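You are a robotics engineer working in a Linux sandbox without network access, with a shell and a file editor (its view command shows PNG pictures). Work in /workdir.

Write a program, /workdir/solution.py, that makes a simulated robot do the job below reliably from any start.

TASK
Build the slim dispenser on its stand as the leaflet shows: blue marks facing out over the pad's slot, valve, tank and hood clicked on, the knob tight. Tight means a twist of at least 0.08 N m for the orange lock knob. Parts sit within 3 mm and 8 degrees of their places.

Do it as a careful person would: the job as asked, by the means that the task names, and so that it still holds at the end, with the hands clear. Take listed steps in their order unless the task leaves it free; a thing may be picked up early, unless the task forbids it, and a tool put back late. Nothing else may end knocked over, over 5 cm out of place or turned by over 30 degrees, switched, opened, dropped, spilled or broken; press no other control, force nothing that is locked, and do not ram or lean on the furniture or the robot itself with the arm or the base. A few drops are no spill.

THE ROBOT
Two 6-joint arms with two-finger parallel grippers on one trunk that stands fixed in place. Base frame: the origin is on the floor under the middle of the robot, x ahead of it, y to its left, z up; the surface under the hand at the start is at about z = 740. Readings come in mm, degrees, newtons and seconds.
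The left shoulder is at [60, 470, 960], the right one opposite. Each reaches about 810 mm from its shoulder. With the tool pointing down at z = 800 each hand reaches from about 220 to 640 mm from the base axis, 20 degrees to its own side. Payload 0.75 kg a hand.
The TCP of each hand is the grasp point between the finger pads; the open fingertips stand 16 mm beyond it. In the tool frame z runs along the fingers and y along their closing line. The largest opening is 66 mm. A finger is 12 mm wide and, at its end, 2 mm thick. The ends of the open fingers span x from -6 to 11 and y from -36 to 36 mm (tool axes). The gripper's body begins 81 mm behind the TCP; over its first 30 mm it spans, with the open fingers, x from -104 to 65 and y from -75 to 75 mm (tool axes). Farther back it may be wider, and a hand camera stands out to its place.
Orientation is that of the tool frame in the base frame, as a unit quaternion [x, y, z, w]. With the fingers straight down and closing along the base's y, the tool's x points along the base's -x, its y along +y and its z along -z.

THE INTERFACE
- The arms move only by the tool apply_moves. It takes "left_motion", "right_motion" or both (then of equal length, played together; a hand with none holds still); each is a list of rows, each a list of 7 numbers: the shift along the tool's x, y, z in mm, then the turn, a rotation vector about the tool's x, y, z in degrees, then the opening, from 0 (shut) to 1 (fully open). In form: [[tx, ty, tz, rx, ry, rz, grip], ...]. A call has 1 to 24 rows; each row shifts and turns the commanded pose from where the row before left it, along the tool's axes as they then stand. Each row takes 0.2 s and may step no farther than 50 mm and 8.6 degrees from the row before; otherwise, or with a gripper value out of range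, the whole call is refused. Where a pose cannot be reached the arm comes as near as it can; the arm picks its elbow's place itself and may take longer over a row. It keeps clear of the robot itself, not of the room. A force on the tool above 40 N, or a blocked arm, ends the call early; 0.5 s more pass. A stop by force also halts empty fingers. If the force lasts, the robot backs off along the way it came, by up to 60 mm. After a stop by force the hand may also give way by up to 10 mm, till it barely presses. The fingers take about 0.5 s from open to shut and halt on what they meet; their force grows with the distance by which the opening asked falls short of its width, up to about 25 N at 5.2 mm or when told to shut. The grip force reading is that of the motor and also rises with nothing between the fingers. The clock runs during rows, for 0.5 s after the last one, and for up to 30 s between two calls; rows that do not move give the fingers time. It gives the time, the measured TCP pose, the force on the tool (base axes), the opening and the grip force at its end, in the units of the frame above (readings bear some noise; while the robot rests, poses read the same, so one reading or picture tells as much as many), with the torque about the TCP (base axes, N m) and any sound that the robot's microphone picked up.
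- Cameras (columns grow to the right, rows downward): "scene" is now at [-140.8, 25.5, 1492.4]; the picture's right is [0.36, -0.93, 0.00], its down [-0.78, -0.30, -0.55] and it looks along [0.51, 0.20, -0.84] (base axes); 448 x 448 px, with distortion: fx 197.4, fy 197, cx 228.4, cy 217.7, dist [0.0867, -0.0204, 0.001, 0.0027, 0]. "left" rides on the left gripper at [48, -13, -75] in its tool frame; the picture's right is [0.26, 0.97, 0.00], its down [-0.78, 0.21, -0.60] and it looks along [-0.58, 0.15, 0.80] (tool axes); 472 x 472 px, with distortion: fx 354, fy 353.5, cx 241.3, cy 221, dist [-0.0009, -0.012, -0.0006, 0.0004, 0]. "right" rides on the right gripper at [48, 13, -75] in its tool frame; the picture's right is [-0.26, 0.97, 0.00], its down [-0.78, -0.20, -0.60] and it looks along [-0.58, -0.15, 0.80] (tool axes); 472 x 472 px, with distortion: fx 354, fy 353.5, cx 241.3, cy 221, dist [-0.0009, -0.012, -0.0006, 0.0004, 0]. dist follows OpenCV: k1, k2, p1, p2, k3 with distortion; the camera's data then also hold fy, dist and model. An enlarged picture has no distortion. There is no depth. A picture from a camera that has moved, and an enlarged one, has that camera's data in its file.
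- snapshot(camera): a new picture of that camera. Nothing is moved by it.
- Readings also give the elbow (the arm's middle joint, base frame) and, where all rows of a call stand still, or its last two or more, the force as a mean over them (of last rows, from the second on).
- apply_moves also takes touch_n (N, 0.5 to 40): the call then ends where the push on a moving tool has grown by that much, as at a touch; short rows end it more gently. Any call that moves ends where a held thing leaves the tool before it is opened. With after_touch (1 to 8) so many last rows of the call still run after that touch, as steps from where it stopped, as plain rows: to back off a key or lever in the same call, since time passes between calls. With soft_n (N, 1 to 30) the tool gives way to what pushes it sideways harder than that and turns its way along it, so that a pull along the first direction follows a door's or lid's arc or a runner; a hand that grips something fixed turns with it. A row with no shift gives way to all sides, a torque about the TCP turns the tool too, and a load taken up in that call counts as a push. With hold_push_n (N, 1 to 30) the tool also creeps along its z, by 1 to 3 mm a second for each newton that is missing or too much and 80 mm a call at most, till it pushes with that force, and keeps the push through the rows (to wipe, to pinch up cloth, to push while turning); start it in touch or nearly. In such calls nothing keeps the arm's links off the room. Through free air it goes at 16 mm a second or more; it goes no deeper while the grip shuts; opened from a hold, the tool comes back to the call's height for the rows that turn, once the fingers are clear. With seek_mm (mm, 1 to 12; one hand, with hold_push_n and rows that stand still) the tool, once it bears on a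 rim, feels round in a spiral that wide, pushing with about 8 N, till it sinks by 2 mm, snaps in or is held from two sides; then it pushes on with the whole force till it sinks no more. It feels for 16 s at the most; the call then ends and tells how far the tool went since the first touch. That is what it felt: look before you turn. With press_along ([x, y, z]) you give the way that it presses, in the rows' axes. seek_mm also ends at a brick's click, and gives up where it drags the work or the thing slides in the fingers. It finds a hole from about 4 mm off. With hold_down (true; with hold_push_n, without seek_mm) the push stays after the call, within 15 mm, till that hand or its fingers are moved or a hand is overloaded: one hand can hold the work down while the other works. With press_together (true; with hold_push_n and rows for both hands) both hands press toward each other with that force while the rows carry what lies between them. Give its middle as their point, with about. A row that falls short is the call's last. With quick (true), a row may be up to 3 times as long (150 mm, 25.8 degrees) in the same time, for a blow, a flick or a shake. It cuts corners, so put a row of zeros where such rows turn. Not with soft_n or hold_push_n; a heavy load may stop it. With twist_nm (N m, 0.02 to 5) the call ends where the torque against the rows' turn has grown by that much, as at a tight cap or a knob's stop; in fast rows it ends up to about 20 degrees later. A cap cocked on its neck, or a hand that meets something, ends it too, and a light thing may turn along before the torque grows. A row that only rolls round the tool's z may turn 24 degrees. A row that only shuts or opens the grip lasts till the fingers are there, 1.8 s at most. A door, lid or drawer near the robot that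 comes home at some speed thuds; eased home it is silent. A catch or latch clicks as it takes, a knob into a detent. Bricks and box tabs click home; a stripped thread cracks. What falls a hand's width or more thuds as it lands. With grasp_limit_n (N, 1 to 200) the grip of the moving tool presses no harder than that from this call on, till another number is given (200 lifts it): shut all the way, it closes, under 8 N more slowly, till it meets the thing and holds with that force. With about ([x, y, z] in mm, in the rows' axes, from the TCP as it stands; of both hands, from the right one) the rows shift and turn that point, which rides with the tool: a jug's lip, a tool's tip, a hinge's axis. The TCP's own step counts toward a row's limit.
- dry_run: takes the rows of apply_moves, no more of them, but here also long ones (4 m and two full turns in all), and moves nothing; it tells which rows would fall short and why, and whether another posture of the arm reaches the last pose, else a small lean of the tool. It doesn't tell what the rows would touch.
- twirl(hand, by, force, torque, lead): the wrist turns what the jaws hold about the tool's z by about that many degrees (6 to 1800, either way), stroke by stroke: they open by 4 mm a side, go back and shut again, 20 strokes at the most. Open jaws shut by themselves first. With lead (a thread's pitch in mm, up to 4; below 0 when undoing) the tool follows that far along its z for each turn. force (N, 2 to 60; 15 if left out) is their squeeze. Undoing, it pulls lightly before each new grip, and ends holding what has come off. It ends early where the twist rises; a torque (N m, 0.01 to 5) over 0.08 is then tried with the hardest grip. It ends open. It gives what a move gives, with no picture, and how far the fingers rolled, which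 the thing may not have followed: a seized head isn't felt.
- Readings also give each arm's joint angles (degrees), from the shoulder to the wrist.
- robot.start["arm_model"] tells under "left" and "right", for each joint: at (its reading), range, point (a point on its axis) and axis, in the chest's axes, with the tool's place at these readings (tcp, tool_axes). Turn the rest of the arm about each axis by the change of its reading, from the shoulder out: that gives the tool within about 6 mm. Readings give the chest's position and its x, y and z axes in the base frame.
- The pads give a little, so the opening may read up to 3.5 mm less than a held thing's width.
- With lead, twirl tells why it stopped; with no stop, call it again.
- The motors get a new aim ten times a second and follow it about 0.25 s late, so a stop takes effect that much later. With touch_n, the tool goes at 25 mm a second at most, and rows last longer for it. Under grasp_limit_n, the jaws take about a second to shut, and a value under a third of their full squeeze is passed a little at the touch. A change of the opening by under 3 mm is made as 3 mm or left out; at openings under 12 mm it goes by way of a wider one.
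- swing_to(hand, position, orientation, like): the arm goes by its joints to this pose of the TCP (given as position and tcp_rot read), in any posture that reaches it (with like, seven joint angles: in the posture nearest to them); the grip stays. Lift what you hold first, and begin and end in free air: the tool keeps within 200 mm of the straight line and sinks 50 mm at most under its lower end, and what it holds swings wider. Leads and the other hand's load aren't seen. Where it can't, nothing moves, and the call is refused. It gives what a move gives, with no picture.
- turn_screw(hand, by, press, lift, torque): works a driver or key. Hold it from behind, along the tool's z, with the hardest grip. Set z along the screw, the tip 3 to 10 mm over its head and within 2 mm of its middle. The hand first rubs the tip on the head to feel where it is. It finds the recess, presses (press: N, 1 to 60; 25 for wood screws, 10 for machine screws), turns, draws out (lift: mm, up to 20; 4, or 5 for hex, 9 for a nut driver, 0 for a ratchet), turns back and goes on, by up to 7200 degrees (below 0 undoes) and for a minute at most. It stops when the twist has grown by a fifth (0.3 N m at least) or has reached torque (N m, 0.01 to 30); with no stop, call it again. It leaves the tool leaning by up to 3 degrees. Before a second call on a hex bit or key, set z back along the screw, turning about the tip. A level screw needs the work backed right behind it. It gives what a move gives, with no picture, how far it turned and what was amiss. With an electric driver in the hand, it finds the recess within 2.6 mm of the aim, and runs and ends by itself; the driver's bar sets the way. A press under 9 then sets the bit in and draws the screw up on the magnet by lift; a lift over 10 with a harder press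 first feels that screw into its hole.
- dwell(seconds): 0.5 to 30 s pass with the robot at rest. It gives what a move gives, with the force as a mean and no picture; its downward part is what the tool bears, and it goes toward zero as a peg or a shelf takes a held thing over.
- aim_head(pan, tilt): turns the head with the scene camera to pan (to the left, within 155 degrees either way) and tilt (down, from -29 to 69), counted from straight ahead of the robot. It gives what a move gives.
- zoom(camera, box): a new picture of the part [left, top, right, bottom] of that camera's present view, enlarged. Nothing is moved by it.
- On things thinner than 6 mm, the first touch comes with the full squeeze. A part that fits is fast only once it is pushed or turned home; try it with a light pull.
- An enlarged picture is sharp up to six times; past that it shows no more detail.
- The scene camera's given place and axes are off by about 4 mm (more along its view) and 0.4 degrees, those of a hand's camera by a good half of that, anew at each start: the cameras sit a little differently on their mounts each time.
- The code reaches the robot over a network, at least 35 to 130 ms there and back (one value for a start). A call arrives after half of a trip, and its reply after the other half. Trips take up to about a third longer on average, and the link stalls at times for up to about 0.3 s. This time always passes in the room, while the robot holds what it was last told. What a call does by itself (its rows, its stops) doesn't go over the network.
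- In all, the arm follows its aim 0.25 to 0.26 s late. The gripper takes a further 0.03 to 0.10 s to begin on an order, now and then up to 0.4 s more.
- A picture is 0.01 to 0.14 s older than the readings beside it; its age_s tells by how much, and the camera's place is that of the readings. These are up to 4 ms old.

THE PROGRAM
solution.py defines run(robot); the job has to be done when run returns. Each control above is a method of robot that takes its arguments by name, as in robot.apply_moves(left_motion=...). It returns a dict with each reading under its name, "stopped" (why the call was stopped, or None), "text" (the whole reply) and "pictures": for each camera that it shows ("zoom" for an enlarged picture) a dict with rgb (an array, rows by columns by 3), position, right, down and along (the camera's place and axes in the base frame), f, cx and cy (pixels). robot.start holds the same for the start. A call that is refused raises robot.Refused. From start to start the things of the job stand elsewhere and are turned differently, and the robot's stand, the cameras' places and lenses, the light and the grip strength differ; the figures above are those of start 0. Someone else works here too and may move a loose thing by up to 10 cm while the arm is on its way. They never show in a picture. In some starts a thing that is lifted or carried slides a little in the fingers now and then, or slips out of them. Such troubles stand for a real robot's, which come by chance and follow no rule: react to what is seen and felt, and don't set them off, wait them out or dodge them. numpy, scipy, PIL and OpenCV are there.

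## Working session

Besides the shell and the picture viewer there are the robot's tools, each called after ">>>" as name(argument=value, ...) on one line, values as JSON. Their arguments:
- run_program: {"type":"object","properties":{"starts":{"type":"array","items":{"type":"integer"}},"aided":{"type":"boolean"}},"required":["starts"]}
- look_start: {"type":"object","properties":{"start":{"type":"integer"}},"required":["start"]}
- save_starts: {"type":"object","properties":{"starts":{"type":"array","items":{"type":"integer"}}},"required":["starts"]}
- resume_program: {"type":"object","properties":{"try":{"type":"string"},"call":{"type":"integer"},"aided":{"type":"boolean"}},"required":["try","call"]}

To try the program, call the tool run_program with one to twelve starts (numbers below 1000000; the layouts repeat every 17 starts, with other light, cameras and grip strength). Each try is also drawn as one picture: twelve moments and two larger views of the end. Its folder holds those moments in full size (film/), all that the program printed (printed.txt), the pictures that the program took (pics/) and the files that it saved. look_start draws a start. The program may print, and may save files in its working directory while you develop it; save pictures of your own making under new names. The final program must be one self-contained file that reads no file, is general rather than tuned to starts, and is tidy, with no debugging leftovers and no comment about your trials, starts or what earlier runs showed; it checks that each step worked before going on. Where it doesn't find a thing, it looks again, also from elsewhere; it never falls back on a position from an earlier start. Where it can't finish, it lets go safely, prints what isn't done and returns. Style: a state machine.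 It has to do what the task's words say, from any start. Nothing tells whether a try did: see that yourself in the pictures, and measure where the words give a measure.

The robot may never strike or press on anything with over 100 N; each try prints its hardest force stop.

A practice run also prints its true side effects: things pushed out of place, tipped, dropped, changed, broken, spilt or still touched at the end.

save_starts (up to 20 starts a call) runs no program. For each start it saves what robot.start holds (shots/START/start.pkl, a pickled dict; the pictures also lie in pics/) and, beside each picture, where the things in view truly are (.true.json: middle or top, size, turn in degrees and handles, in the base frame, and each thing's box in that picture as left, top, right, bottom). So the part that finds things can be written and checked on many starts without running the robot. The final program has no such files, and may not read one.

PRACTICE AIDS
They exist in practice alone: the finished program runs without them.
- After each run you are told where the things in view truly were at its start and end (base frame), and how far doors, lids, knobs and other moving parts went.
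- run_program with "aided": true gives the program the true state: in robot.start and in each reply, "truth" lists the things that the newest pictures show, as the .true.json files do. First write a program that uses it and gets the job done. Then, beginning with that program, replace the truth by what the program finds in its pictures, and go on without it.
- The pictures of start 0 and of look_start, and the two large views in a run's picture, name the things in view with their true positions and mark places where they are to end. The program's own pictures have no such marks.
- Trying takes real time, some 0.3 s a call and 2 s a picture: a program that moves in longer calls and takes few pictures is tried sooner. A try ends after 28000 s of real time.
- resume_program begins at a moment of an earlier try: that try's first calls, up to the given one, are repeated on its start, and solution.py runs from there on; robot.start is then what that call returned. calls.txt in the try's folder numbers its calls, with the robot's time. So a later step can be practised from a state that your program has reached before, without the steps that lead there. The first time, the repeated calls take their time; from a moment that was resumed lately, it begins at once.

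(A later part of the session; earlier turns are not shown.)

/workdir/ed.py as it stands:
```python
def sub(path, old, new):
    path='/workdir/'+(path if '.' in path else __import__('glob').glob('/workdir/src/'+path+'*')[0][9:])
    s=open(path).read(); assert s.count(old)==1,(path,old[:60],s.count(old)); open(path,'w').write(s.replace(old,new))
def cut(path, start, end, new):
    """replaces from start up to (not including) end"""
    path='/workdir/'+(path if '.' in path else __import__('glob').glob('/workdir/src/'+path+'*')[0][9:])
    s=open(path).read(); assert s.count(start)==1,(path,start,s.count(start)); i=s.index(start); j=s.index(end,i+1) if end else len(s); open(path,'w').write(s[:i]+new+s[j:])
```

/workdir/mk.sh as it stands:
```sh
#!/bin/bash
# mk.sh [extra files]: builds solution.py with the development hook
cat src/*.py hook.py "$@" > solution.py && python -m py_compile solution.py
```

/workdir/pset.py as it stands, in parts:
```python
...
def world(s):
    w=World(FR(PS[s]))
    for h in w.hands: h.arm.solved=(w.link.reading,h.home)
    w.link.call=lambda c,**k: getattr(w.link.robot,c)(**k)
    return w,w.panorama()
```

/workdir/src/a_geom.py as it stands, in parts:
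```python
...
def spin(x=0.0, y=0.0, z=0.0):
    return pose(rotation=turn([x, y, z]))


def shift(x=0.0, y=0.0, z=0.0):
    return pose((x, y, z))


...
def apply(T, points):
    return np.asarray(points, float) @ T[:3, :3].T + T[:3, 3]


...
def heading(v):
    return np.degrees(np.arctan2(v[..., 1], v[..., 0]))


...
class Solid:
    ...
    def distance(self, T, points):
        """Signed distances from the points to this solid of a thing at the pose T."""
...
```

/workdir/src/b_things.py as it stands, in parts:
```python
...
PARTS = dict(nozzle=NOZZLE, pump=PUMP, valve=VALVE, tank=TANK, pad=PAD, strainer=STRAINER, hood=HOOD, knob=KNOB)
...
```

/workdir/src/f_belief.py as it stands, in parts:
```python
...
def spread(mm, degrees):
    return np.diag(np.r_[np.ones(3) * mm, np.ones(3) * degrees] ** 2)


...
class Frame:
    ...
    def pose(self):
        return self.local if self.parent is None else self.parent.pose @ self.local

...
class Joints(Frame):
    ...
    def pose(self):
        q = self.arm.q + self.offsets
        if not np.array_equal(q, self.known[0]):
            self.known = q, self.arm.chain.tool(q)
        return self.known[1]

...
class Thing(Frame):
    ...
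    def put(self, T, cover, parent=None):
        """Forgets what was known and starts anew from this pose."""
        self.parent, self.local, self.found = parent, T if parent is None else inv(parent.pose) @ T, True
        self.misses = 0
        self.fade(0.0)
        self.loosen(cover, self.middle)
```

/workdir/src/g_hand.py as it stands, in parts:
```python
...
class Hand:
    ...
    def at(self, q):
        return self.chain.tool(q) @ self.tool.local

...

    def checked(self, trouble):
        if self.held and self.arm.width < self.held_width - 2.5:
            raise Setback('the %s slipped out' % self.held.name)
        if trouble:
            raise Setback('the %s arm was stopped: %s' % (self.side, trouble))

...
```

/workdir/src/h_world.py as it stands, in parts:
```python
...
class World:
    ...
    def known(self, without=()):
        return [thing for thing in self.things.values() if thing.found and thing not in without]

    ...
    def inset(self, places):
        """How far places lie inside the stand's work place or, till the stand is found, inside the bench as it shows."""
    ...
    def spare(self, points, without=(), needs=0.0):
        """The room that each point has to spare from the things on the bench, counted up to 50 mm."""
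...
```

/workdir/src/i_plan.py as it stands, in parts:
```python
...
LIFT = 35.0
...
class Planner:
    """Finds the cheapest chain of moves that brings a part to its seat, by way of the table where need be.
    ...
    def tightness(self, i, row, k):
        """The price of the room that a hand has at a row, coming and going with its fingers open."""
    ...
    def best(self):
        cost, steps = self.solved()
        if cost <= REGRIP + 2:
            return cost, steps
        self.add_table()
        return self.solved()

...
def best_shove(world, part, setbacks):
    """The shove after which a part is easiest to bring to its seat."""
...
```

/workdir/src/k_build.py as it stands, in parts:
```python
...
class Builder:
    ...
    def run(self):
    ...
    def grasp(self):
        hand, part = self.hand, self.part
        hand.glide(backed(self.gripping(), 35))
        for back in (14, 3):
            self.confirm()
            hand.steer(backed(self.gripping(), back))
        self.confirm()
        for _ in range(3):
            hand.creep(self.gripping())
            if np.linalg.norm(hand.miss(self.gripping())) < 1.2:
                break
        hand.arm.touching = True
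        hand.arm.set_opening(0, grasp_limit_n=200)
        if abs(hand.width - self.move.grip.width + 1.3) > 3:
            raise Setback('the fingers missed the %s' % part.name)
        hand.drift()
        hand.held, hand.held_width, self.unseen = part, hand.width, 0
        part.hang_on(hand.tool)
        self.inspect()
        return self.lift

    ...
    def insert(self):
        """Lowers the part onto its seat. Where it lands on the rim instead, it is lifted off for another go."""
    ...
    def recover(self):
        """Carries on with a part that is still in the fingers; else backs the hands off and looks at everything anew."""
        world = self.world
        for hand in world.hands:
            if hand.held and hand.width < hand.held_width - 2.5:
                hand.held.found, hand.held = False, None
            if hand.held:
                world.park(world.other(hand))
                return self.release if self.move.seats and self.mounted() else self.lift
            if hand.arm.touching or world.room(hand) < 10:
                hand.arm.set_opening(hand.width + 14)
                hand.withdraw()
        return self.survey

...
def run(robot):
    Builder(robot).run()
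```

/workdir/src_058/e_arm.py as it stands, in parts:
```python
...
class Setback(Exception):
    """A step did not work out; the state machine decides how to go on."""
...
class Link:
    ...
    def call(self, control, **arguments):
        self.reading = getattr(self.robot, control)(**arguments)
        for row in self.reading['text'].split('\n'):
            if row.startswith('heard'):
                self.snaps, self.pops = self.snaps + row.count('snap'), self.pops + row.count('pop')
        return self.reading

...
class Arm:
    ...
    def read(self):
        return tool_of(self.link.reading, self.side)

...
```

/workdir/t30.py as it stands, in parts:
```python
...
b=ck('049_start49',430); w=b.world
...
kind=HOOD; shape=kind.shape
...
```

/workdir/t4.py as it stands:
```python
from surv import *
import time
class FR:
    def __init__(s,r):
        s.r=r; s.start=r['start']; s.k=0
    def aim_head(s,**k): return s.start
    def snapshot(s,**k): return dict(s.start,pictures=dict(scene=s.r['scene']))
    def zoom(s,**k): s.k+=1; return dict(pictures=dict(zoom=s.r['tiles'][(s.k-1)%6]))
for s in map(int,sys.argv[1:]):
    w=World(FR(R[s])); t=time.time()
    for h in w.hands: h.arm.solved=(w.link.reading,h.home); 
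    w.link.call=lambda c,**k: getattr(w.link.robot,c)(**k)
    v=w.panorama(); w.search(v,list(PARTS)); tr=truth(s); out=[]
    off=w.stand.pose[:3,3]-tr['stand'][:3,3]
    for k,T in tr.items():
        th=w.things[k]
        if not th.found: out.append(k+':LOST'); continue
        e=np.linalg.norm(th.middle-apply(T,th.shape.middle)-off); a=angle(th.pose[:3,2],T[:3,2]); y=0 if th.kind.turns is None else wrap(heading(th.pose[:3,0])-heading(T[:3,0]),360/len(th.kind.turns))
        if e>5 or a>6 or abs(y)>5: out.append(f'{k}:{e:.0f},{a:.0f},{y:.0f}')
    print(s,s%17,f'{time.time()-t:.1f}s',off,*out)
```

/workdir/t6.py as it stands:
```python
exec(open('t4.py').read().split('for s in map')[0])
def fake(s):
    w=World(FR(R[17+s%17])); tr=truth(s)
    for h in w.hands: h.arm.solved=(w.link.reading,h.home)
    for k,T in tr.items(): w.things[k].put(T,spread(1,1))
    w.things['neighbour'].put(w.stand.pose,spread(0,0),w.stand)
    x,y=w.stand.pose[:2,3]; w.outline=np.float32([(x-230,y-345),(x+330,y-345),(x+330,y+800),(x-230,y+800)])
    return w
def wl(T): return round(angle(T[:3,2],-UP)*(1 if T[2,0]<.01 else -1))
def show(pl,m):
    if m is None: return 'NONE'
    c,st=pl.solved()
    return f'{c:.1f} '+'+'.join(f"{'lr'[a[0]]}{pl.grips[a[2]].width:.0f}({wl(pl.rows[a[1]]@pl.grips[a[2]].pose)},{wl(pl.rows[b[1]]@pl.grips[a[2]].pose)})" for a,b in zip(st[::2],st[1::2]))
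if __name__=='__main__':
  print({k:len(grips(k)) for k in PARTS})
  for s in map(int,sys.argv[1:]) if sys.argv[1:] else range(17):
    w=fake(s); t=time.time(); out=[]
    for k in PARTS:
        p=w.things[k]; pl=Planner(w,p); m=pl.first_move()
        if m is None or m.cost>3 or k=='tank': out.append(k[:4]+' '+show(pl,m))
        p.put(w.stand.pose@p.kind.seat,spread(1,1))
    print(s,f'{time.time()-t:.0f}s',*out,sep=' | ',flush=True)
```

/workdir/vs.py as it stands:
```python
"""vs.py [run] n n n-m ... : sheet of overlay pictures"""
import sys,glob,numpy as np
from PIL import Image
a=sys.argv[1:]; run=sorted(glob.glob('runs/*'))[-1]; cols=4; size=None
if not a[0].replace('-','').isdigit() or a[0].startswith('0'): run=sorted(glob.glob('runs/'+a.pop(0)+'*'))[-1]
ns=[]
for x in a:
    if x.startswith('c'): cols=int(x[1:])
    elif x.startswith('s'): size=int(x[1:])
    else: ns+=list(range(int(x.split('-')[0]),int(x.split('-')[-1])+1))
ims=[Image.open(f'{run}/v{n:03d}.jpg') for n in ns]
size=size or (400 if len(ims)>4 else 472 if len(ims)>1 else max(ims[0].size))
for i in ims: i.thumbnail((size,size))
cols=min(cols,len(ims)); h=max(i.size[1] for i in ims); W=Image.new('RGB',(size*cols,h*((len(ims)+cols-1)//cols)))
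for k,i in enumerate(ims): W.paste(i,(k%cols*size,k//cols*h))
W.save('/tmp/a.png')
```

```bash
cd /workdir; grep -v "^  t" runs/061_start62/log.txt | head -48 | cut -c1-200; python vs.py 061_start62 2-13 c6 s300
```

```text
RESUMED survey
SURVEY cpu0 #556
   TRUE  body(470, -60, 852, 0) hood(470, -60, 935, 0) knob(245, 417, 981, 45, 7)
   TRUE  knob(244, 417, 981, 45, 7)
      1 True hood s=0.85 p=1.00 v=1.00 d=[ 0.8  0.3  0.4 -0.5 -0.  -0.5]  seat[0.3 0.1 0.3] [-0.1 -0.  -0.2]
      1 None strainer  seat[-0.  0. -0.] [-0. -0. -0.]
      1 True pad s=0.96 p=0.98 v=0.77 d=[ 0.1  0.6 -0.   0.  -0.1  0. ]  seat[ 0.   0.3 -0. ] [-0. -0.  0.]
      1 True tank s=0.83 p=0.87 v=0.46 d=[-0.2  0.2 -0.4  0.1  0.3 -0.4]  seat[-0.2  0.2  0.1] [0.1 0.4 0.2]
      1 None valve  seat[0. 0. 0.] [ 0. -0. -0.]
      1 None pump  seat[ 0.4  0.2 -0.1] [-0.1 -0.2 -0. ]
      1 None nozzle  seat[ 0.5  0.3 -0.5] [-0.3 -0.1  0. ]
      stock pad 0.77 0.96
      stock hood 1.0 0.85
      seek knob False None
SCOUT cpu2 #563
   TRUE  knob(244, 417, 980, 45, 7)
      2 None stand 
      seek knob False None
   TRUE  knob(243, 418, 980, 45, 7)
      4 True stand s=0.59 p=1.00 v=0.20 d=[ 0.2  0.  -0.6  0.4 -0.6  0.4] 
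      seek knob False None
   TRUE  knob(-1175, 45, 7, 180, -29)
      6 True stand s=0.68 p=0.94 v=0.43 d=[ 1.2 -0.7  1.2  0.1  0.4  0.5] 
      seek knob False None
      8 True stand s=0.59 p=0.96 v=0.60 d=[-1.7 -0.3 -5.4  0.4  0.3  0.2] 
      seek knob False None
      seek knob False None
      11 None stand 
      seek knob False None
      13 None stand 
      seek knob False None
SETBACK the knob is nowhere to be seen
RECOVER cpu5 #597
SURVEY cpu5 #597
      15 True hood s=0.85 p=1.00 v=1.00 d=[ 0.2  0.  -0.  -0.5 -0.1 -0.3]  seat[ 0.4 -0.1  0.3] [-0.3 -0.1 -0.2]
      15 None strainer  seat[-0.  0. -0.] [ 0. -0. -0.]
      15 True pad s=0.95 p=1.00 v=0.78 d=[ 0.   0.2 -0.   0.1 -0.1  0.1]  seat[ 0.1  0.4 -0. ] [-0.  -0.1  0. ]
      15 True tank s=0.83 p=0.83 v=0.47 d=[-0.  -0.  -0.2  0.   0.2 -0.2]  seat[-0.3  0.3  0. ] [0.1 0.4 0.1]
      15 None valve  seat[0. 0. 0.] [-0.  0.  0.]
      15 None pump  seat[ 0.4  0.2 -0.1] [-0.1 -0.2 -0. ]
      15 None nozzle  seat[ 0.5  0.3 -0.5] [-0.3 -0.1  0. ]
      stock pad 0.77 0.95
      stock hood 1.0 0.85
      seek knob False None
SCOUT cpu7 #603
      16 None stand 
      seek knob False None
      18 True stand s=0.60 p=1.00 v=0.21 d=[-0.4  0.7  0.3  0.4 -0.7  0.3] 
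```

View /tmp/a.png

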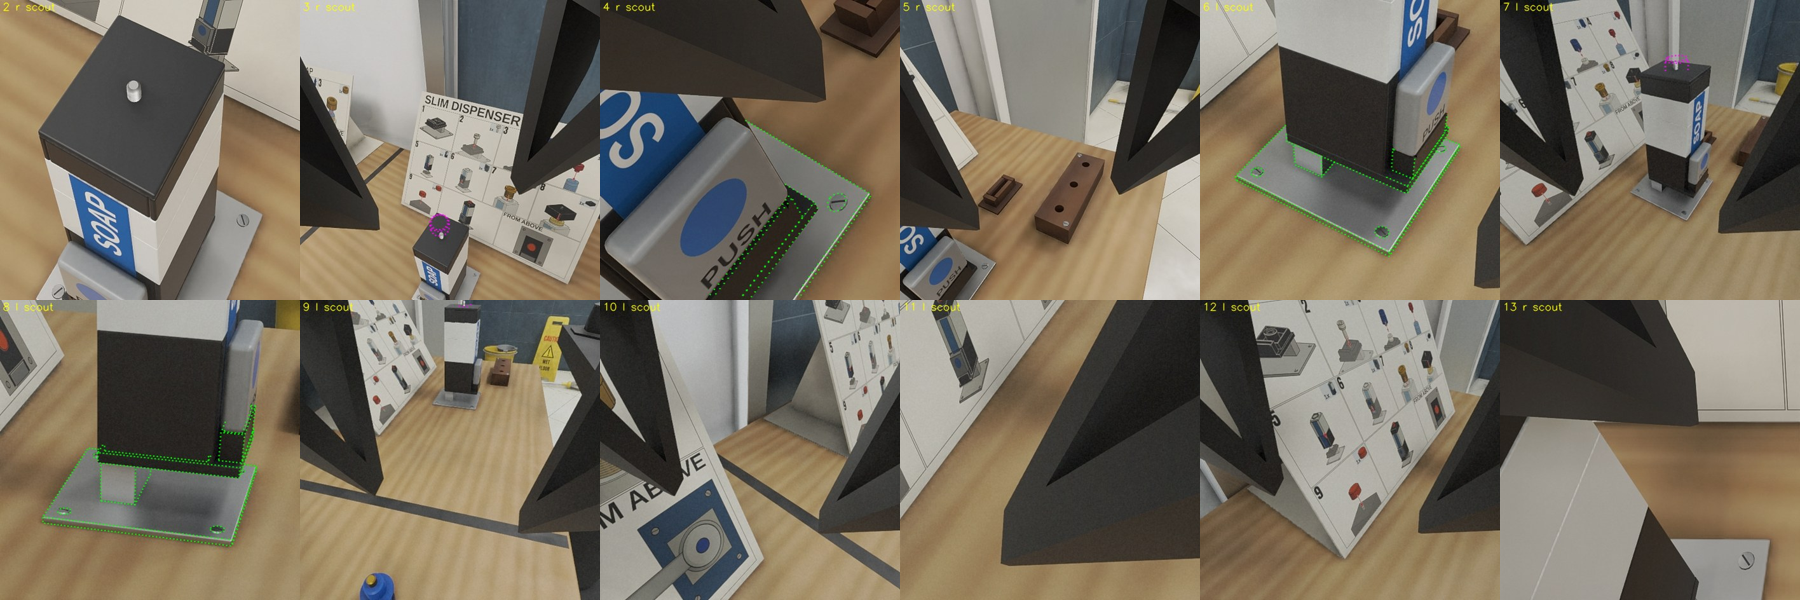

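```bash
cd /workdir; cat src/e_arm.py; grep -h -B2 -A1 "slipped out" runs/05[0-8]*/log.txt | grep "^  t" | cut -c1-140 | head -12
```

```text
# --------------------------------------------------------------------------- moving an arm

STIFFNESS = np.array([1.5, 3.8, 3.2, 0.5, 1.0, 0.3])        # N m per degree
JITTER = np.diag([0.45, 0.45, 0.45, 0.2, 0.2, 0.2]) ** 2    # the error that each move brings anew


class Setback(Exception):
    """A step did not work out; the state machine decides how to go on."""


def nudged(T, twist):
    return pose(T[:3, 3] + twist[:3], turn(twist[3:]) @ T[:3, :3])


def twist_between(A, B):
    return np.r_[B[:3, 3] - A[:3, 3], turn_of(B @ inv(A))]


def line(A, B, mm=35.0, degrees=7.0):
    far, turned = gap(A, B)
    n = int(max(1, np.ceil(far / mm), np.ceil(turned / degrees)))
    return [blend(A, B, (i + 1) / n) for i in range(n)]


class Link:
    """The robot with its newest reading. A catch snaps as it takes and pops as it lets go; both are counted."""

    def __init__(self, robot):
        self.robot, self.reading, self.snaps, self.pops = robot, robot.start, 0, 0

    def call(self, control, **arguments):
        self.reading = getattr(self.robot, control)(**arguments)
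        for row in self.reading['text'].split('\n'):
            if row.startswith('heard'):
                self.snaps, self.pops = self.snaps + row.count('snap'), self.pops + row.count('pop')
        return self.reading

    def snapshot(self, camera):
        return self.robot.snapshot(camera=camera)['pictures'][camera]

    def zoom(self, camera, box):
        return self.robot.zoom(camera=camera, box=[int(round(v)) for v in box])['pictures']['zoom']


class Arm:
    """Moves one arm in terms of its readings. Each joint trails its aim by a steady sag and by the slack of its
    friction, on the side that it last came from; both are learnt as it goes, while the tool touches nothing."""

    def __init__(self, link, side):
        self.link, self.side = link, side
        self.chain = Chain(link.robot.start['arm_model'][side], chest_of(link.robot.start))
        self.aim, self.solved = self.read, (None, None)
        self.sag, self.scale, self.ways = np.zeros(6), np.ones(6), np.zeros(6)
        self.cover = np.diag(np.r_[np.full(6, 0.4), np.full(6, 0.2)] ** 2)
        self.grip, self.touching = min(self.width / WIDEST, 1.0), False

    def reading(self, name):
        return np.array(self.link.reading[self.side + '_' + name], float)

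    @property
    def read(self):
        return tool_of(self.link.reading, self.side)

    @property
    def width(self):
        return float(self.reading('grip_width'))

    @property
    def force(self):
        return self.reading('wrist_force')

    @property
    def q(self):
        if self.solved[0] is not self.link.reading:
            q = self.chain.solve(self.read)
            self.solved = self.link.reading, self.reading('joint angles')[TURNING] if np.isnan(q).any() else q
        return self.solved[1]

    def friction(self, q):
        """Degrees by which each moving joint usually trails its aim; the shoulder's share grows with its load."""
        wrist = apply(self.chain.tool(q), self.chain.wrist) - self.chain.shoulder
        return np.array([0.26, 0.1 + 0.0015 * np.hypot(wrist[0], wrist[1]), 0.42, 0.15, 0.1, 0.15])

    def lead(self, q, ways):
        return self.sag + self.scale * self.friction(q) * ways

    def aim_for(self, q, lead):
        return nudged(self.chain.tool(q), self.chain.jacobian(q) @ lead)

    def learn(self, moved):
        J = self.chain.jacobian(self.q)
        slopes = np.c_[J, J * self.friction(self.q) * self.ways]
        self.cover += np.diag(np.r_[np.full(6, min(0.035 + 0.012 * moved, 0.4)), np.full(6, 0.01)] ** 2)
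        gain = self.cover @ slopes.T @ np.linalg.inv(slopes @ self.cover @ slopes.T + JITTER)
        step = gain @ (twist_between(self.read, self.aim) - J @ self.lead(self.q, self.ways))
        self.sag, self.scale = self.sag + step[:6], np.clip(self.scale + step[6:], 0.5, 1.8)
        self.cover -= gain @ slopes @ self.cover

    def send(self, aims, **options):
        """Plays the poses as rows. Returns why the robot ended early, or None."""
        poses = []
        for T in aims:
            poses += line(poses[-1] if poses else self.aim, T, 49.0, 8.5)
        for first in range(0, len(poses), 24):
            rows = []
            for T in poses[first:first + 24]:
                step = inv(self.aim) @ T
                rows.append([*map(float, step[:3, 3]), *map(float, turn_of(step)), float(self.grip)])
                self.aim = T
            reply = self.link.call('apply_moves', **{self.side + '_motion': rows}, **options)
            trouble = reply['stopped'] or next((l for l in reply['text'].split('\n') if 'out of reach' in l), None)
            if trouble:
                self.aim, self.sag, self.ways = self.read, np.zeros(6), np.zeros(6)
                self.cover[:6, :6] += np.eye(6) * 0.5 ** 2
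                return trouble
        return None

    def follow(self, postures, **options):
        """Takes the joints through the postures."""
        start = last = self.q
        aims = []
        for q in postures:
            self.ways = np.where(np.abs(q - last) > 0.005, np.sign(q - last), self.ways)
            aims.append(self.aim_for(q, self.lead(q, self.ways)))
            last = q
        trouble = self.send(aims, **options)
        if not trouble and not self.touching:
            self.learn(np.abs(self.q - start)[:3].sum() + 0.2 * np.abs(self.q - start)[3:].sum())
        return trouble

    def creep(self, point, step, mm):
        """Moves a point of the tool by a small step. The aim is only shifted, as that is far more exact than turning
        it; the shift is the one that works out best once each joint has taken up its slack."""
        J, band = self.chain.jacobian(self.q), self.scale * self.friction(self.q)
        effect = (lever(self.read[:3, :3] @ point) @ J)[:3] * np.array([[1], [1], [0.4]])
        doubt = (0.12 * band) ** 2 * (effect ** 2).sum(0)
        grid = np.array(list(product(np.linspace(-1, 1, 13), repeat=3)))
        best = step
        for reach in (24, 8, 2.5, 0.8, 0.2):
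            shifts = best + reach * grid
            taut = self.ways + shifts @ np.linalg.inv(J)[:, :3].T / band
            ways = np.clip(taut, -1, 1)
            miss = ((taut - ways) * band) @ effect.T - step * (1, 1, 0.4)
            chosen = np.argmin((miss ** 2).sum(1) + (ways - self.ways) ** 2 @ doubt + 1e-3 * (shifts ** 2).sum(1))
            best = shifts[chosen]
        self.ways = ways[chosen]
        rows = int(np.linalg.norm(step) / mm) + 1
        return self.send([pose(best * (i + 1) / rows) @ self.aim for i in range(rows)])

    def push(self, force, rows=4):
        """Builds up a force (N, base frame) where the tool is, by giving each joint the deflection that it takes."""
        torque = np.degrees(self.chain.jacobian(self.q)[:3].T @ force) / 1000
        self.ways, self.touching = np.clip(torque / (0.3 * STIFFNESS * self.friction(self.q)), -1, 1), True
        aim = self.aim_for(self.q, self.lead(self.q, self.ways) + torque / STIFFNESS)
        return self.send([blend(self.aim, aim, (i + 1) / rows) for i in range(rows)])

    def sweep(self, q_from, q_to, mm=35.0):
        """Postures along the straight way in joint space, a row apart."""
        probe = [self.chain.tool(q_from + s * (q_to - q_from)) for s in np.linspace(0, 1, 9)]
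        steps = np.array([gap(a, b) for a, b in zip(probe, probe[1:])]).max(0) * 8
        n = int(max(1, np.ceil(steps[0] / mm), np.ceil(steps[1] / 7.0)))
        return list(np.linspace(q_from, q_to, n + 1)[1:])

    def set_opening(self, mm, **options):
        self.grip = float(np.clip(mm / WIDEST, 0, 1))
        return self.send([self.aim], **options)
  t301 l20 at[512.3 320.7 936.7] lag[ -92.4 -225.9   57.6    3.7   -3.8   36.9] F[-1.9  0.3  0.5] w0.0   stopped in row 6 (left hand): the h
  t582 l21 at[ 459.9  -29.5 1007.7] lag[ -0.6 -35.6  -6.8  -5.1  -1.2   5.5] F[ 0.5 -0.2 -1.8] w0.0   stopped in row 18 (left hand): the hel
  t52 r5 at[490.5   7.9 806.5] lag[ 1.6  4.1 20.2  1.2 -1.6  0. ] F[-0.9 -0.5 -1.8] w0.0   stopped in row 5 (right hand): the held thing lef
  t568 l24 at[336.  108.6 945.4] lag[ 41.4 -11.5  53.3 -18.2  -2.5 -47.4] F[ 0.5  0.3 -0.9] w0.0   stopped in row 17 (left hand): the held t
```

```bash
cd /workdir; grep -h -E "^(SET_DOWN|ALIGN) (tank|hood) \w+ [0-9]\.[0-9]" runs/0[45]*/log.txt | awk '{print $2,$4}' | sort | uniq -c
```

```text
      1 hood 5.5
      5 tank 3.7
      2 tank 3.8
```

```bash
cd /workdir; cat > /tmp/e.py <<'E'
import sys; sys.path.insert(0,'/workdir')
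from ed import *
sub('g','''    def checked(self, trouble):
        if self.held and self.arm.width < self.held_width - 2.5:
            raise Setback('the %s slipped out' % self.held.name)
''','''    @property
    def empty(self):
        return self.arm.width < 0.8

    @property
    def slipped(self):
        return self.held is not None and (self.empty or self.arm.width < self.held_width - 2.5)

    def checked(self, trouble):
        if self.slipped:
            raise Setback('the %s slipped' % self.held.name)
''')
sub('k','''            if hand.held and hand.width < hand.held_width - 2.5:
                hand.held.found, hand.held = False, None
            if hand.held:
''','''            if hand.slipped:
                self.link.call('dwell', seconds=1)
                hand.held_width, hand.held.misses, self.unseen = hand.width, 1, 2
                if hand.empty:
                    hand.held.found, hand.held = False, None
            if hand.held:
''')
sub('k',"        if abs(hand.width - self.move.grip.width + 1.3) > 3:","        if hand.empty or abs(hand.width - self.move.grip.width + 1.3) > 3:")
E
python /tmp/e.py; cat > x7.py <<'E'
RESUME=('058_start62',556)
def main(b):
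    print(b.world.hands[0].width)
    if b.world.hands[0].width<1: b.run()
E
./mk.sh x7.py
```

```text
(no output)
```

>>> resume_program(try="058_start62", call=556, aided=true)

```text
start 62: the program ran to its end; ended at 583 s after 0 calls; force stops 0; side effects: sd knob is still touched; picture: runs/062_start62/film.png
truly, at the start (base frame, mm): white nozzle middle [545.0, -143.0, 760.0], turned 88.0 degrees; blue pump middle [375.0, -250.0, 784.0], turned -90.0 degrees; grey push pad middle [485.0, -205.0, 775.0], turned -90.0 degrees; yellow strainer middle [405.0, -155.0, 758.0], turned -65.0 degrees; red valve middle [375.0, -300.0, 776.0], turned -90.0 degrees; dispenser tank body middle [341.0, 50.0, 768.0], turned -78.0 degrees; tank hood middle [573.0, 224.0, 757.0], turned 52.0 degrees; orange lock knob middle [477.0, 91.0, 747.0], turned -106.0 degrees; dispenser leaflet middle [689.0, -60.0, 873.0], turned -90.0 degrees; blue cartridge middle [450.0, 420.0, 772.0], turned -90.0 degrees
truly, at the end (base frame, mm): white nozzle middle [470.0, -59.0, 782.0], turned 104.0 degrees; grey push pad middle [429.0, -60.0, 807.0], turned -90.0 degrees; dispenser tank body middle [470.0, -60.0, 852.0], turned -90.0 degrees; tank hood middle [470.0, -60.0, 935.0], turned 90.0 degrees; orange lock knob middle [469.0, -62.0, 989.0], turned -60.0 degrees; dispenser leaflet middle [689.0, -60.0, 873.0], turned -90.0 degrees; light switch rocker middle [835.0, -200.0, 1193.0], turned to 7.0 degrees (shut -7.0, open 7.0)
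truly, parts that move: light switch rocker turns from -7 (shut) to 7 (open) degrees: 7 at the start, 7 to 7 on the way, 7 at the end
25.8
snaps 5 pops 2 unheard 0 twists [] strokes 0 0
```

```bash
cd /workdir; cat > x7.py <<'E'
RESUME=('058_start62',555)
def main(b):
    k=b.part; k.local=k.local@shift(z=14)@spin(x=180); k.sure=1.0
    b.run()
E
./mk.sh x7.py
```

```text
(no output)
```

>>> resume_program(try="058_start62", call=555, aided=true)

```text
start 62: the program ran to its end; ended at 613 s after 26 calls; force stops 0; side effects: none; picture: runs/063_start62/film.png
truly, at the start (base frame, mm): white nozzle middle [545.0, -143.0, 760.0], turned 88.0 degrees; blue pump middle [375.0, -250.0, 784.0], turned -90.0 degrees; grey push pad middle [485.0, -205.0, 775.0], turned -90.0 degrees; yellow strainer middle [405.0, -155.0, 758.0], turned -65.0 degrees; red valve middle [375.0, -300.0, 776.0], turned -90.0 degrees; dispenser tank body middle [341.0, 50.0, 768.0], turned -78.0 degrees; tank hood middle [573.0, 224.0, 757.0], turned 52.0 degrees; orange lock knob middle [477.0, 91.0, 747.0], turned -106.0 degrees; dispenser leaflet middle [689.0, -60.0, 873.0], turned -90.0 degrees; blue cartridge middle [450.0, 420.0, 772.0], turned -90.0 degrees
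truly, at the end (base frame, mm): white nozzle middle [470.0, -59.0, 782.0], turned 104.0 degrees; grey push pad middle [429.0, -60.0, 807.0], turned -90.0 degrees; dispenser tank body middle [470.0, -60.0, 852.0], turned -90.0 degrees; tank hood middle [470.0, -60.0, 935.0], turned 90.0 degrees; orange lock knob middle [477.0, 89.0, 747.0], turned -106.0 degrees; dispenser leaflet middle [689.0, -60.0, 873.0], turned -90.0 degrees; blue cartridge middle [450.0, 420.0, 772.0], turned -90.0 degrees
truly, parts that move: light switch rocker turns from -7 (shut) to 7 (open) degrees: 7 at the start, 7 to 7 on the way, 7 at the end
Not fitted: knob; there is no place for the knob.
snaps 5 pops 2 unheard 0 twists [] strokes 0 0
SETBACKS | carry:there is no place for the knob | carry:there is no place for the knob | carry:there is no place for the knob | carry:there is no place for the knob | carry:there is no place for the knob | carry:there is no place for the knob | carry:there is no place for the knob | carry:there is no place for the knob | carry:there is no place for the knob | carry:there is no place for the knob | carry:there is no place for the knob | carry:there is no place for the knob | carry:there is no place for the knob | carry:there is no place for the knob
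```

```bash
cd /workdir; cat t32.py; cat mc1.txt mc2.txt | cut -c1-250 | head -40
```

```text
import sys
args=sys.argv[1:]; sys.argv=sys.argv[:1]
exec(open('t6.py').read().split("if __name__")[0])
only=args[0].split(',')
for s in map(int,args[1:]):
    w=fake(s); t=time.time(); out=[]
    for k in PARTS:
        p=w.things[k]; T0=p.pose
        if k in only:
            res=''
            for a in range(0,360,45):
                T=shift(90*np.cos(np.radians(a)),90*np.sin(np.radians(a)))@T0
                pts=apply(T,p.kind.surface)
                if w.spare(pts,[p]).min()<3 or w.inset(pts).min()<0: res+='.'; continue
                p.put(T,spread(1,1))
                m=Planner(w,p).first_move()
                if m is None:
                    m=best_shove(w,p,0); res+='S' if m else f'X{p.middle[:2].round()}'
                else: res+='+' if m.seats else 'r'
            out.append(k[:4]+' '+res)
        p.put(w.stand.pose@p.kind.seat,spread(1,1))
    print(s,f'{time.time()-t:.0f}s',*out,sep=' | ',flush=True)
0 | 15s | nozz .....++. | tank rr.r.r.. | stra .+++.++. | hood .++++S.. | knob ..+++.X[500.  67.].
1 | 12s | nozz ..+...++ | tank ..rrr..r | stra ....++.. | hood .rrrrrr. | knob ++++.+++
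2 | 7s | nozz ...+++.+ | tank ...r.... | stra ....+.+. | hood +X[641. 421.].+++.S | knob .++++++.
3 | 4s | nozz ..+.++++ | tank ......r. | stra +.++++.+ | hood +r++++++ | knob +++...++
4 | 10s | nozz ++.++... | tank rrrr.... | stra ...+.+.. | hood ..++.++. | knob ..+++...
5 | 8s | nozz ++...+++ | tank ..r...+. | stra X[791. 288.]++++... | hood r....rrr | knob .+++++..
6 | 9s | nozz .+....++ | tank rr...... | stra ..X[500. 105.].+.+. | hood ++++++.. | knob ..++++.+
7 | 8s | nozz rX[519. -21.]+..+rr | tank ..r..+.. | stra +++++++. | hood ++++..++ | knob +++...++
8 | 1s | nozz +.++.+++ | tank ........ | stra +++++++. | hood ..+..... | knob ++++++.+
9 | 1s | nozz +..+..+. | tank ..+..... | stra ..+...+. | hood .+++.+.. | knob ++++++++
10 | 18s | nozz ...X[278.  46.]++.+ | tank ..r..... | stra .+.++++. | hood ++.+S+++ | knob +++++++.
11 | 21s | nozz ..+.+.+. | tank .r+...+. | stra ...++... | hood rSrrrr.. | knob ++++++.+
12 | 1s | nozz +.+.++.+ | tank ........ | stra +++...++ | hood +++...++ | knob ++++++++
13 | 12s | nozz +.++.+++ | tank .rrr.... | stra ++.+.+++ | hood rrr...++ | knob .++++..X[560. -19.]
14 | 1s | nozz ...++++. | tank ........ | stra ++++++++ | hood ++.+++.. | knob ++++++++
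15 | 6s | nozz .+.++.++ | tank ........ | stra +.++++++ | hood X[753. 275.]X[727. 339.]S++... | knob ++++++++
16 | 6s | nozz ..+..... | tank ..r..... | stra ++++++++ | hood X[677. 337.]S.+++.. | knob ++++++..
```

```bash
cd /workdir; cat > t47.py <<'E'
import sys
args=sys.argv[1:]; sys.argv=sys.argv[:1]
exec(open('t6.py').read().split("if __name__")[0])
only=args[0].split(',')
for s in map(int,args[1:]):
    w=fake(s); t=time.time(); out=[]; rng=np.random.default_rng(s)
    for k in PARTS:
        p=w.things[k]; T0=p.pose
        if k in only:
            res=''
            for rest in p.kind.rests:
                n=0
                for _ in range(100):
                    a=rng.random(); at=a*T0[:3,3]+(1-a)*w.stand.pose[:3,3]+rng.normal(size=3)*45
                    T=shift(at[0],at[1],740)@spin(z=rng.random()*360)@rest
                    pts=apply(T,p.kind.surface)
                    if w.spare(pts,[p]).min()<3 or w.inset(pts).min()<0 or at[0]<240: continue
                    p.put(T,spread(1,1))
                    pl=Planner(w,p); c,st=pl.best()
                    if not st:
                        m=best_shove(w,p,0); res+='S' if m else 'X'
                    else: res+=str(len(st)//2)
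                    n+=1
                    if n==2: break
                res+=' '
            out.append(k[:4]+' '+res)
        p.put(w.stand.pose@p.kind.seat,spread(1,1))
    print(s,f'{time.time()-t:.0f}s',*out,sep='| ',flush=True)
E
A=nozzle,pump,valve,tank,pad,strainer,hood,knob; timeout 550 python t47.py $A 0 1 2 7 > /tmp/o0.txt & timeout 550 python t47.py $A 10 11 12 3 > /tmp/o1.txt; wait; cat /tmp/o0.txt /tmp/o1.txt
```

```text
0| 126s| nozz 11 1S XX | pump 11 22 X2 | valv 11 S1 XS XX | tank 11 22 11 11 22 22 | pad 21 XX XX XX XX | stra 11 11 XX | hood 11 XX 22 11 22 | knob 11 1X X2 
1| 122s| nozz 11 21 XX | pump 11 21 XX | valv 11 XS S2 XX | tank 12 22 11 X1 22 22 | pad XX XX XX XX XX | stra 11 1X XX | hood 11 XX 22 SS 21 | knob 11 11 22 
2| 126s| nozz 11 X1 XX | pump 11 1X 2X | valv 11 X1 21 XX | tank 11 22 11 S1 22 22 | pad XS XX XX XX XX | stra 11 1X XX | hood 11 XX 22 SS 12 | knob 11 21 22 
7| 102s| nozz 11 X2 XX | pump 11 1X XX | valv 21 1X 1X XX | tank 11 11 11 11 2S 32 | pad 21 XX XX XX XX | stra 11 22 XX | hood 11 XX X2 X1 11 | knob 11 11 22 
10| 147s| nozz 11 1X XX | pump 11 2X 2X | valv 11 11 X1 XX | tank 11 2 21 11 2X 22 | pad 2X XX XX XX XX | stra 11 12 XX | hood 11 XX 22 S1 11 | knob 11 21 22 
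11| 141s| nozz 11 1X XX | pump 11 12 XX | valv 11 11 SX XX | tank 12 22 11 11 22 22 | pad S2 XX XX XX XX | stra 11 X1 XX | hood 22 XX 22 S1 11 | knob 11 2X 22 
12| 110s| nozz 11 21 XX | pump 11 11 22 | valv 11 X1 X1 XX | tank 11 3 11 S1 S2 23 | pad 22 XX XX XX XX | stra 11 21 XX | hood 11 XX 22 S1 11 | knob 11 22 22 
3| 125s| nozz 11 SS XX | pump 11 22 XX | valv 11 S1 2X XX | tank 21 22 11 11 2X 22 | pad SX XX XX XX XX | stra 11 22 XX | hood 21 XX 22 11 2S | knob 11 12 22 
```

```bash
cd /workdir; for d in runs/0[2-5]*; do n=$(grep -c "^LIFT" $d/log.txt 2>/dev/null); s=$(grep -h "slipped out" $d/log.txt 2>/dev/null | awk '{print $3}' | tr '\n' ' '); r=$(grep -c RESUMED $d/log.txt 2>/dev/null); [ -n "$n" ] && echo "${d#runs/} $n $r $s"; done | awk '{L+=$2; if($3==0) {W++; LW+=$2}; if(NF>3) print} END {print L, W, LW}'
```

```text
021_start4 4 0 tank %s tank 
043_start8 2 1 tank 
046_start44 13 0 strainer 
058_start57 11 0 tank 
058_start62 19 0 knob 
058_start68 13 0 nozzle strainer 
451 57 423
```

```bash
cd /workdir; cat t6.py | head -30; cat src/d_kin.py | head -75; cat > t48.py <<'E'
import sys
args=sys.argv[1:]; sys.argv=sys.argv[:1]
exec(open('t6.py').read().split("if __name__")[0])
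k,ri=args[0],int(args[1])
for s in map(int,args[2:]):
    w=fake(s); rng=np.random.default_rng(s)
    for n in list(PARTS)[:list(PARTS).index(k)]: w.things[n].put(w.stand.pose@PARTS[n].seat,spread(1,1))
    p=w.things[k]; T0=p.pose; rest=p.kind.rests[ri]; n=0
    for _ in range(100):
        a=rng.random(); at=a*T0[:3,3]+(1-a)*w.stand.pose[:3,3]+rng.normal(size=3)*45
        T=shift(at[0],at[1],740)@spin(z=rng.random()*360)@rest
        pts=apply(T,p.kind.surface)
        if w.spare(pts,[p]).min()<3 or w.inset(pts).min()<0 or at[0]<240: continue
        p.put(T,spread(1,1)); pl=Planner(w,p); f0=np.isfinite(pl.prices[:,pl.places==0]).sum(); c,st=pl.best()
        if not st:
            free=[(i,r,g) for i,r,g in zip(*np.nonzero(np.isfinite(pl.prices[:,pl.places==0]))) if pl.tightness(i,r,g)<99]
            near=sorted((round(min(sol.distance(t.pose,pts).min() for sol in t.kind.solids)),t.name) for t in w.known([p]))[:2]
            print(s,at[:2].round(),'head',round(heading(T[:3,2])),'reach',f0,'free',len(free),near,'shove' if best_shove(w,p,0) else 'X')
        else: print(s,len(st)//2,end='; ')
        n+=1
        if n==5: break
E
(python t48.py nozzle 1 0 1 2 3 7; python t48.py valve 1 0 1 2 3) > /tmp/o0.txt & python t48.py pad 0 0 1 2 3 7 > /tmp/o1.txt; wait; cat /tmp/o0.txt /tmp/o1.txt
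```

```text
exec(open('t4.py').read().split('for s in map')[0])
def fake(s):
    w=World(FR(R[17+s%17])); tr=truth(s)
    for h in w.hands: h.arm.solved=(w.link.reading,h.home)
    for k,T in tr.items(): w.things[k].put(T,spread(1,1))
    w.things['neighbour'].put(w.stand.pose,spread(0,0),w.stand)
    x,y=w.stand.pose[:2,3]; w.outline=np.float32([(x-230,y-345),(x+330,y-345),(x+330,y+800),(x-230,y+800)])
    return w
def wl(T): return round(angle(T[:3,2],-UP)*(1 if T[2,0]<.01 else -1))
def show(pl,m):
    if m is None: return 'NONE'
    c,st=pl.solved()
    return f'{c:.1f} '+'+'.join(f"{'lr'[a[0]]}{pl.grips[a[2]].width:.0f}({wl(pl.rows[a[1]]@pl.grips[a[2]].pose)},{wl(pl.rows[b[1]]@pl.grips[a[2]].pose)})" for a,b in zip(st[::2],st[1::2]))
if __name__=='__main__':
  print({k:len(grips(k)) for k in PARTS})
  for s in map(int,sys.argv[1:]) if sys.argv[1:] else range(17):
    w=fake(s); t=time.time(); out=[]
    for k in PARTS:
        p=w.things[k]; pl=Planner(w,p); m=pl.first_move()
        if m is None or m.cost>3 or k=='tank': out.append(k[:4]+' '+show(pl,m))
        p.put(w.stand.pose@p.kind.seat,spread(1,1))
    print(s,f'{time.time()-t:.0f}s',*out,sep=' | ',flush=True)
# --------------------------------------------------------------------------- arm kinematics

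TURNING = [0, 1, 3, 4, 5, 6]        # the joints that move, out of the seven that are read


class Chain:
    """Six turning joints with a ball wrist, in the base frame."""

    def __init__(self, model, chest):
        self.at = np.array(model['at'], float)[TURNING]
        self.limits = np.array(model['range'], float)[TURNING]
        self.points = apply(chest, np.array(model['point'], float)[TURNING])
        self.axes = np.array([unit(chest[:3, :3] @ a) for a in np.array(model['axis'], float)[TURNING]])
        u, _, vt = np.linalg.svd(np.array(model['tool_axes'], float).T)
        self.home = chest @ pose(model['tcp'], u @ vt)
        self.shoulder, elbow, wrist = self.points[1], self.points[2], self.points[4]
        self.upper, self.lower = np.linalg.norm(elbow - self.shoulder), np.linalg.norm(wrist - elbow)
        self.wrist = apply(inv(self.home), wrist)
        self.bend = angle(elbow - self.shoulder, wrist - elbow)
        self.rise = 90 - angle(elbow - self.shoulder, UP)
        self.azimuth = heading(wrist - self.shoulder)
        self.forearm = np.c_[self.axes[3], self.axes[2], np.cross(self.axes[3], self.axes[2])]
        self.outward = np.sign(self.axes[3] @ (wrist - elbow))

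    def links(self, q):
        """How each link has moved from its place in the model."""
        T, moves = np.eye(4), []
        for point, axis, change in zip(self.points, self.axes, q - self.at):
            R = turn(axis * change)
            T = T @ pose(point - R @ point, R)
            moves.append(T)
        return moves

    def tool(self, q):
        return self.links(q)[-1] @ self.home

    def jacobian(self, q):
        """Shift (mm) and turn (degrees) of the tool per degree of each joint."""
        moves = self.links(q)
        tcp = (moves[-1] @ self.home)[:3, 3]
        axes = np.array([T[:3, :3] @ a for T, a in zip(moves, self.axes)])
        points = np.array([apply(T, p) for T, p in zip(moves, self.points)])
        return np.r_[np.radians(np.cross(axes, tcp - points)).T, axes.T]

    def solve(self, T):
        """Joint angles for one pose or many, elbow up and wrist bent down; NaN where a pose lies out of reach."""
        R = T[..., :3, :3]
        reach = R @ self.wrist + T[..., :3, 3] - self.shoulder
        far = np.linalg.norm(reach, axis=-1)
        far = np.where((120 < far) & (far < self.upper + self.lower - 0.5), far, np.nan)
        bend = np.degrees(np.arccos((far ** 2 - self.upper ** 2 - self.lower ** 2) / (2 * self.upper * self.lower)))
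        rise = np.degrees(np.arcsin(reach[..., 2] / far)
                          + np.arccos((far ** 2 + self.upper ** 2 - self.lower ** 2) / (2 * far * self.upper)))
        waist = wrap(heading(reach) - self.azimuth) * np.sign(self.axes[0, 2])
        shoulder, elbow = self.rise - rise, bend - self.bend
        arm = turns_about(self.axes[0], waist) @ turns_about(self.axes[1], shoulder + elbow)
        along, out, side = np.moveaxis((R[..., None, :, 2] @ arm @ self.forearm)[..., 0, :] * self.outward, -1, 0)
        roll = np.degrees(np.arctan2(out, -side)) - self.at[3]
        pitch = np.degrees(np.arccos(np.clip(along, -1, 1))) - self.at[4]
        bent = arm @ turns_about(self.axes[3], roll) @ turns_about(self.axes[4], pitch)
        x, turned = self.home[:3, 0], (R[..., None, :, 0] @ bent)[..., 0, :]
        twist = wrap(self.at[5] + np.degrees(np.arctan2(turned @ np.cross(self.axes[5], x), turned @ x))) - self.at[5]
        return self.at + np.stack([waist, shoulder, elbow, roll, pitch, twist], -1)


def chest_of(reading):
    return pose(reading['chest position'], np.array(reading['chest axes'], float).T)


def tool_of(reading, side):
    return pose(reading[side + '_position'], Rotation.from_quat(reading[side + '_tcp_rot']).as_matrix())
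0 [499. -39.] head -97 reach 7 free 0 [(31, 'holder'), (34, 'leaflet')] X
0 1; 0 [521. 108.] head -64 reach 5 free 0 [(4, 'leaflet'), (20, 'knob')] shove
0 1; 0 2; 1 1; 1 1; 1 2; 1 1; 1 [ 376. -116.] head -68 reach 15 free 0 [(5, 'rack'), (66, 'pump')] shove
2 1; 2 [471. -45.] head 38 reach 2 free 0 [(11, 'holder'), (15, 'stand')] X
2 1; 2 1; 2 [382.  50.] head -74 reach 14 free 0 [(23, 'knob'), (23, 'stand')] shove
3 2; 3 [ 602. -216.] head 105 reach 0 free 0 [(33, 'holder'), (35, 'leaflet')] shove
3 [501. -99.] head 75 reach 5 free 0 [(14, 'holder'), (17, 'stand')] shove
3 2; 3 [ 585. -148.] head 154 reach 7 free 0 [(7, 'holder'), (21, 'pad')] X
7 [482.  77.] head -178 reach 9 free 0 [(4, 'stand'), (35, 'holder')] X
7 [441. -16.] head 72 reach 12 free 0 [(9, 'holder'), (21, 'pad')] X
7 2; 7 [440.   2.] head 86 reach 14 free 0 [(14, 'holder'), (26, 'pad')] X
7 2; 0 1; 0 1; 0 1; 0 [434.  13.] head 141 reach 8 free 0 [(14, 'stand'), (24, 'holder')] X
0 [401. -35.] head -60 reach 13 free 0 [(4, 'holder'), (15, 'pad')] X
1 1; 1 [ 473. -224.] head 109 reach 15 free 0 [(10, 'rack'), (42, 'holder')] shove
1 [ 479. -132.] head 94 reach 10 free 0 [(18, 'rack'), (26, 'holder')] shove
1 [ 476. -131.] head -65 reach 13 free 0 [(15, 'rack'), (27, 'holder')] shove
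1 [ 470. -211.] head 69 reach 12 free 0 [(9, 'rack'), (36, 'holder')] X
2 1; 2 [ 434. -139.] head 67 reach 10 free 0 [(20, 'holder'), (23, 'rack')] X
2 1; 2 1; 2 1; 3 1; 3 [ 467. -117.] head -94 reach 11 free 0 [(6, 'rack'), (36, 'strainer')] shove
3 1; 3 [ 465. -167.] head -46 reach 15 free 0 [(5, 'rack'), (36, 'holder')] X
3 [429. -51.] head -28 reach 16 free 0 [(8, 'strainer'), (27, 'stand')] X
0 [492.   0.] head -23 reach 3 free 0 [(10, 'stand'), (12, 'leaflet')] shove
0 1; 0 2; 0 [319.  51.] head 111 reach 11 free 0 [(25, 'stand'), (39, 'strainer')] X
0 [476.  -6.] head -68 reach 4 free 0 [(3, 'holder'), (10, 'stand')] X
1 1; 1 [ 480. -120.] head 113 reach 9 free 0 [(5, 'holder'), (7, 'rack')] shove
1 1; 1 [459. -94.] head 161 reach 9 free 0 [(10, 'rack'), (12, 'stand')] X
1 1; 2 1; 2 [417. -55.] head 139 reach 15 free 0 [(4, 'rack'), (13, 'stand')] X
2 2; 2 2; 2 1; 3 2; 3 2; 3 [ 597. -115.] head -86 reach 0 free 0 [(14, 'leaflet'), (19, 'holder')] shove
7 [385.  76.] head -56 reach 2 free 0 [(12, 'rack'), (14, 'stand')] shove
7 2; 7 [414.  46.] head -30 reach 7 free 0 [(3, 'rack'), (18, 'stand')] X
7 2; 7 1; 
```

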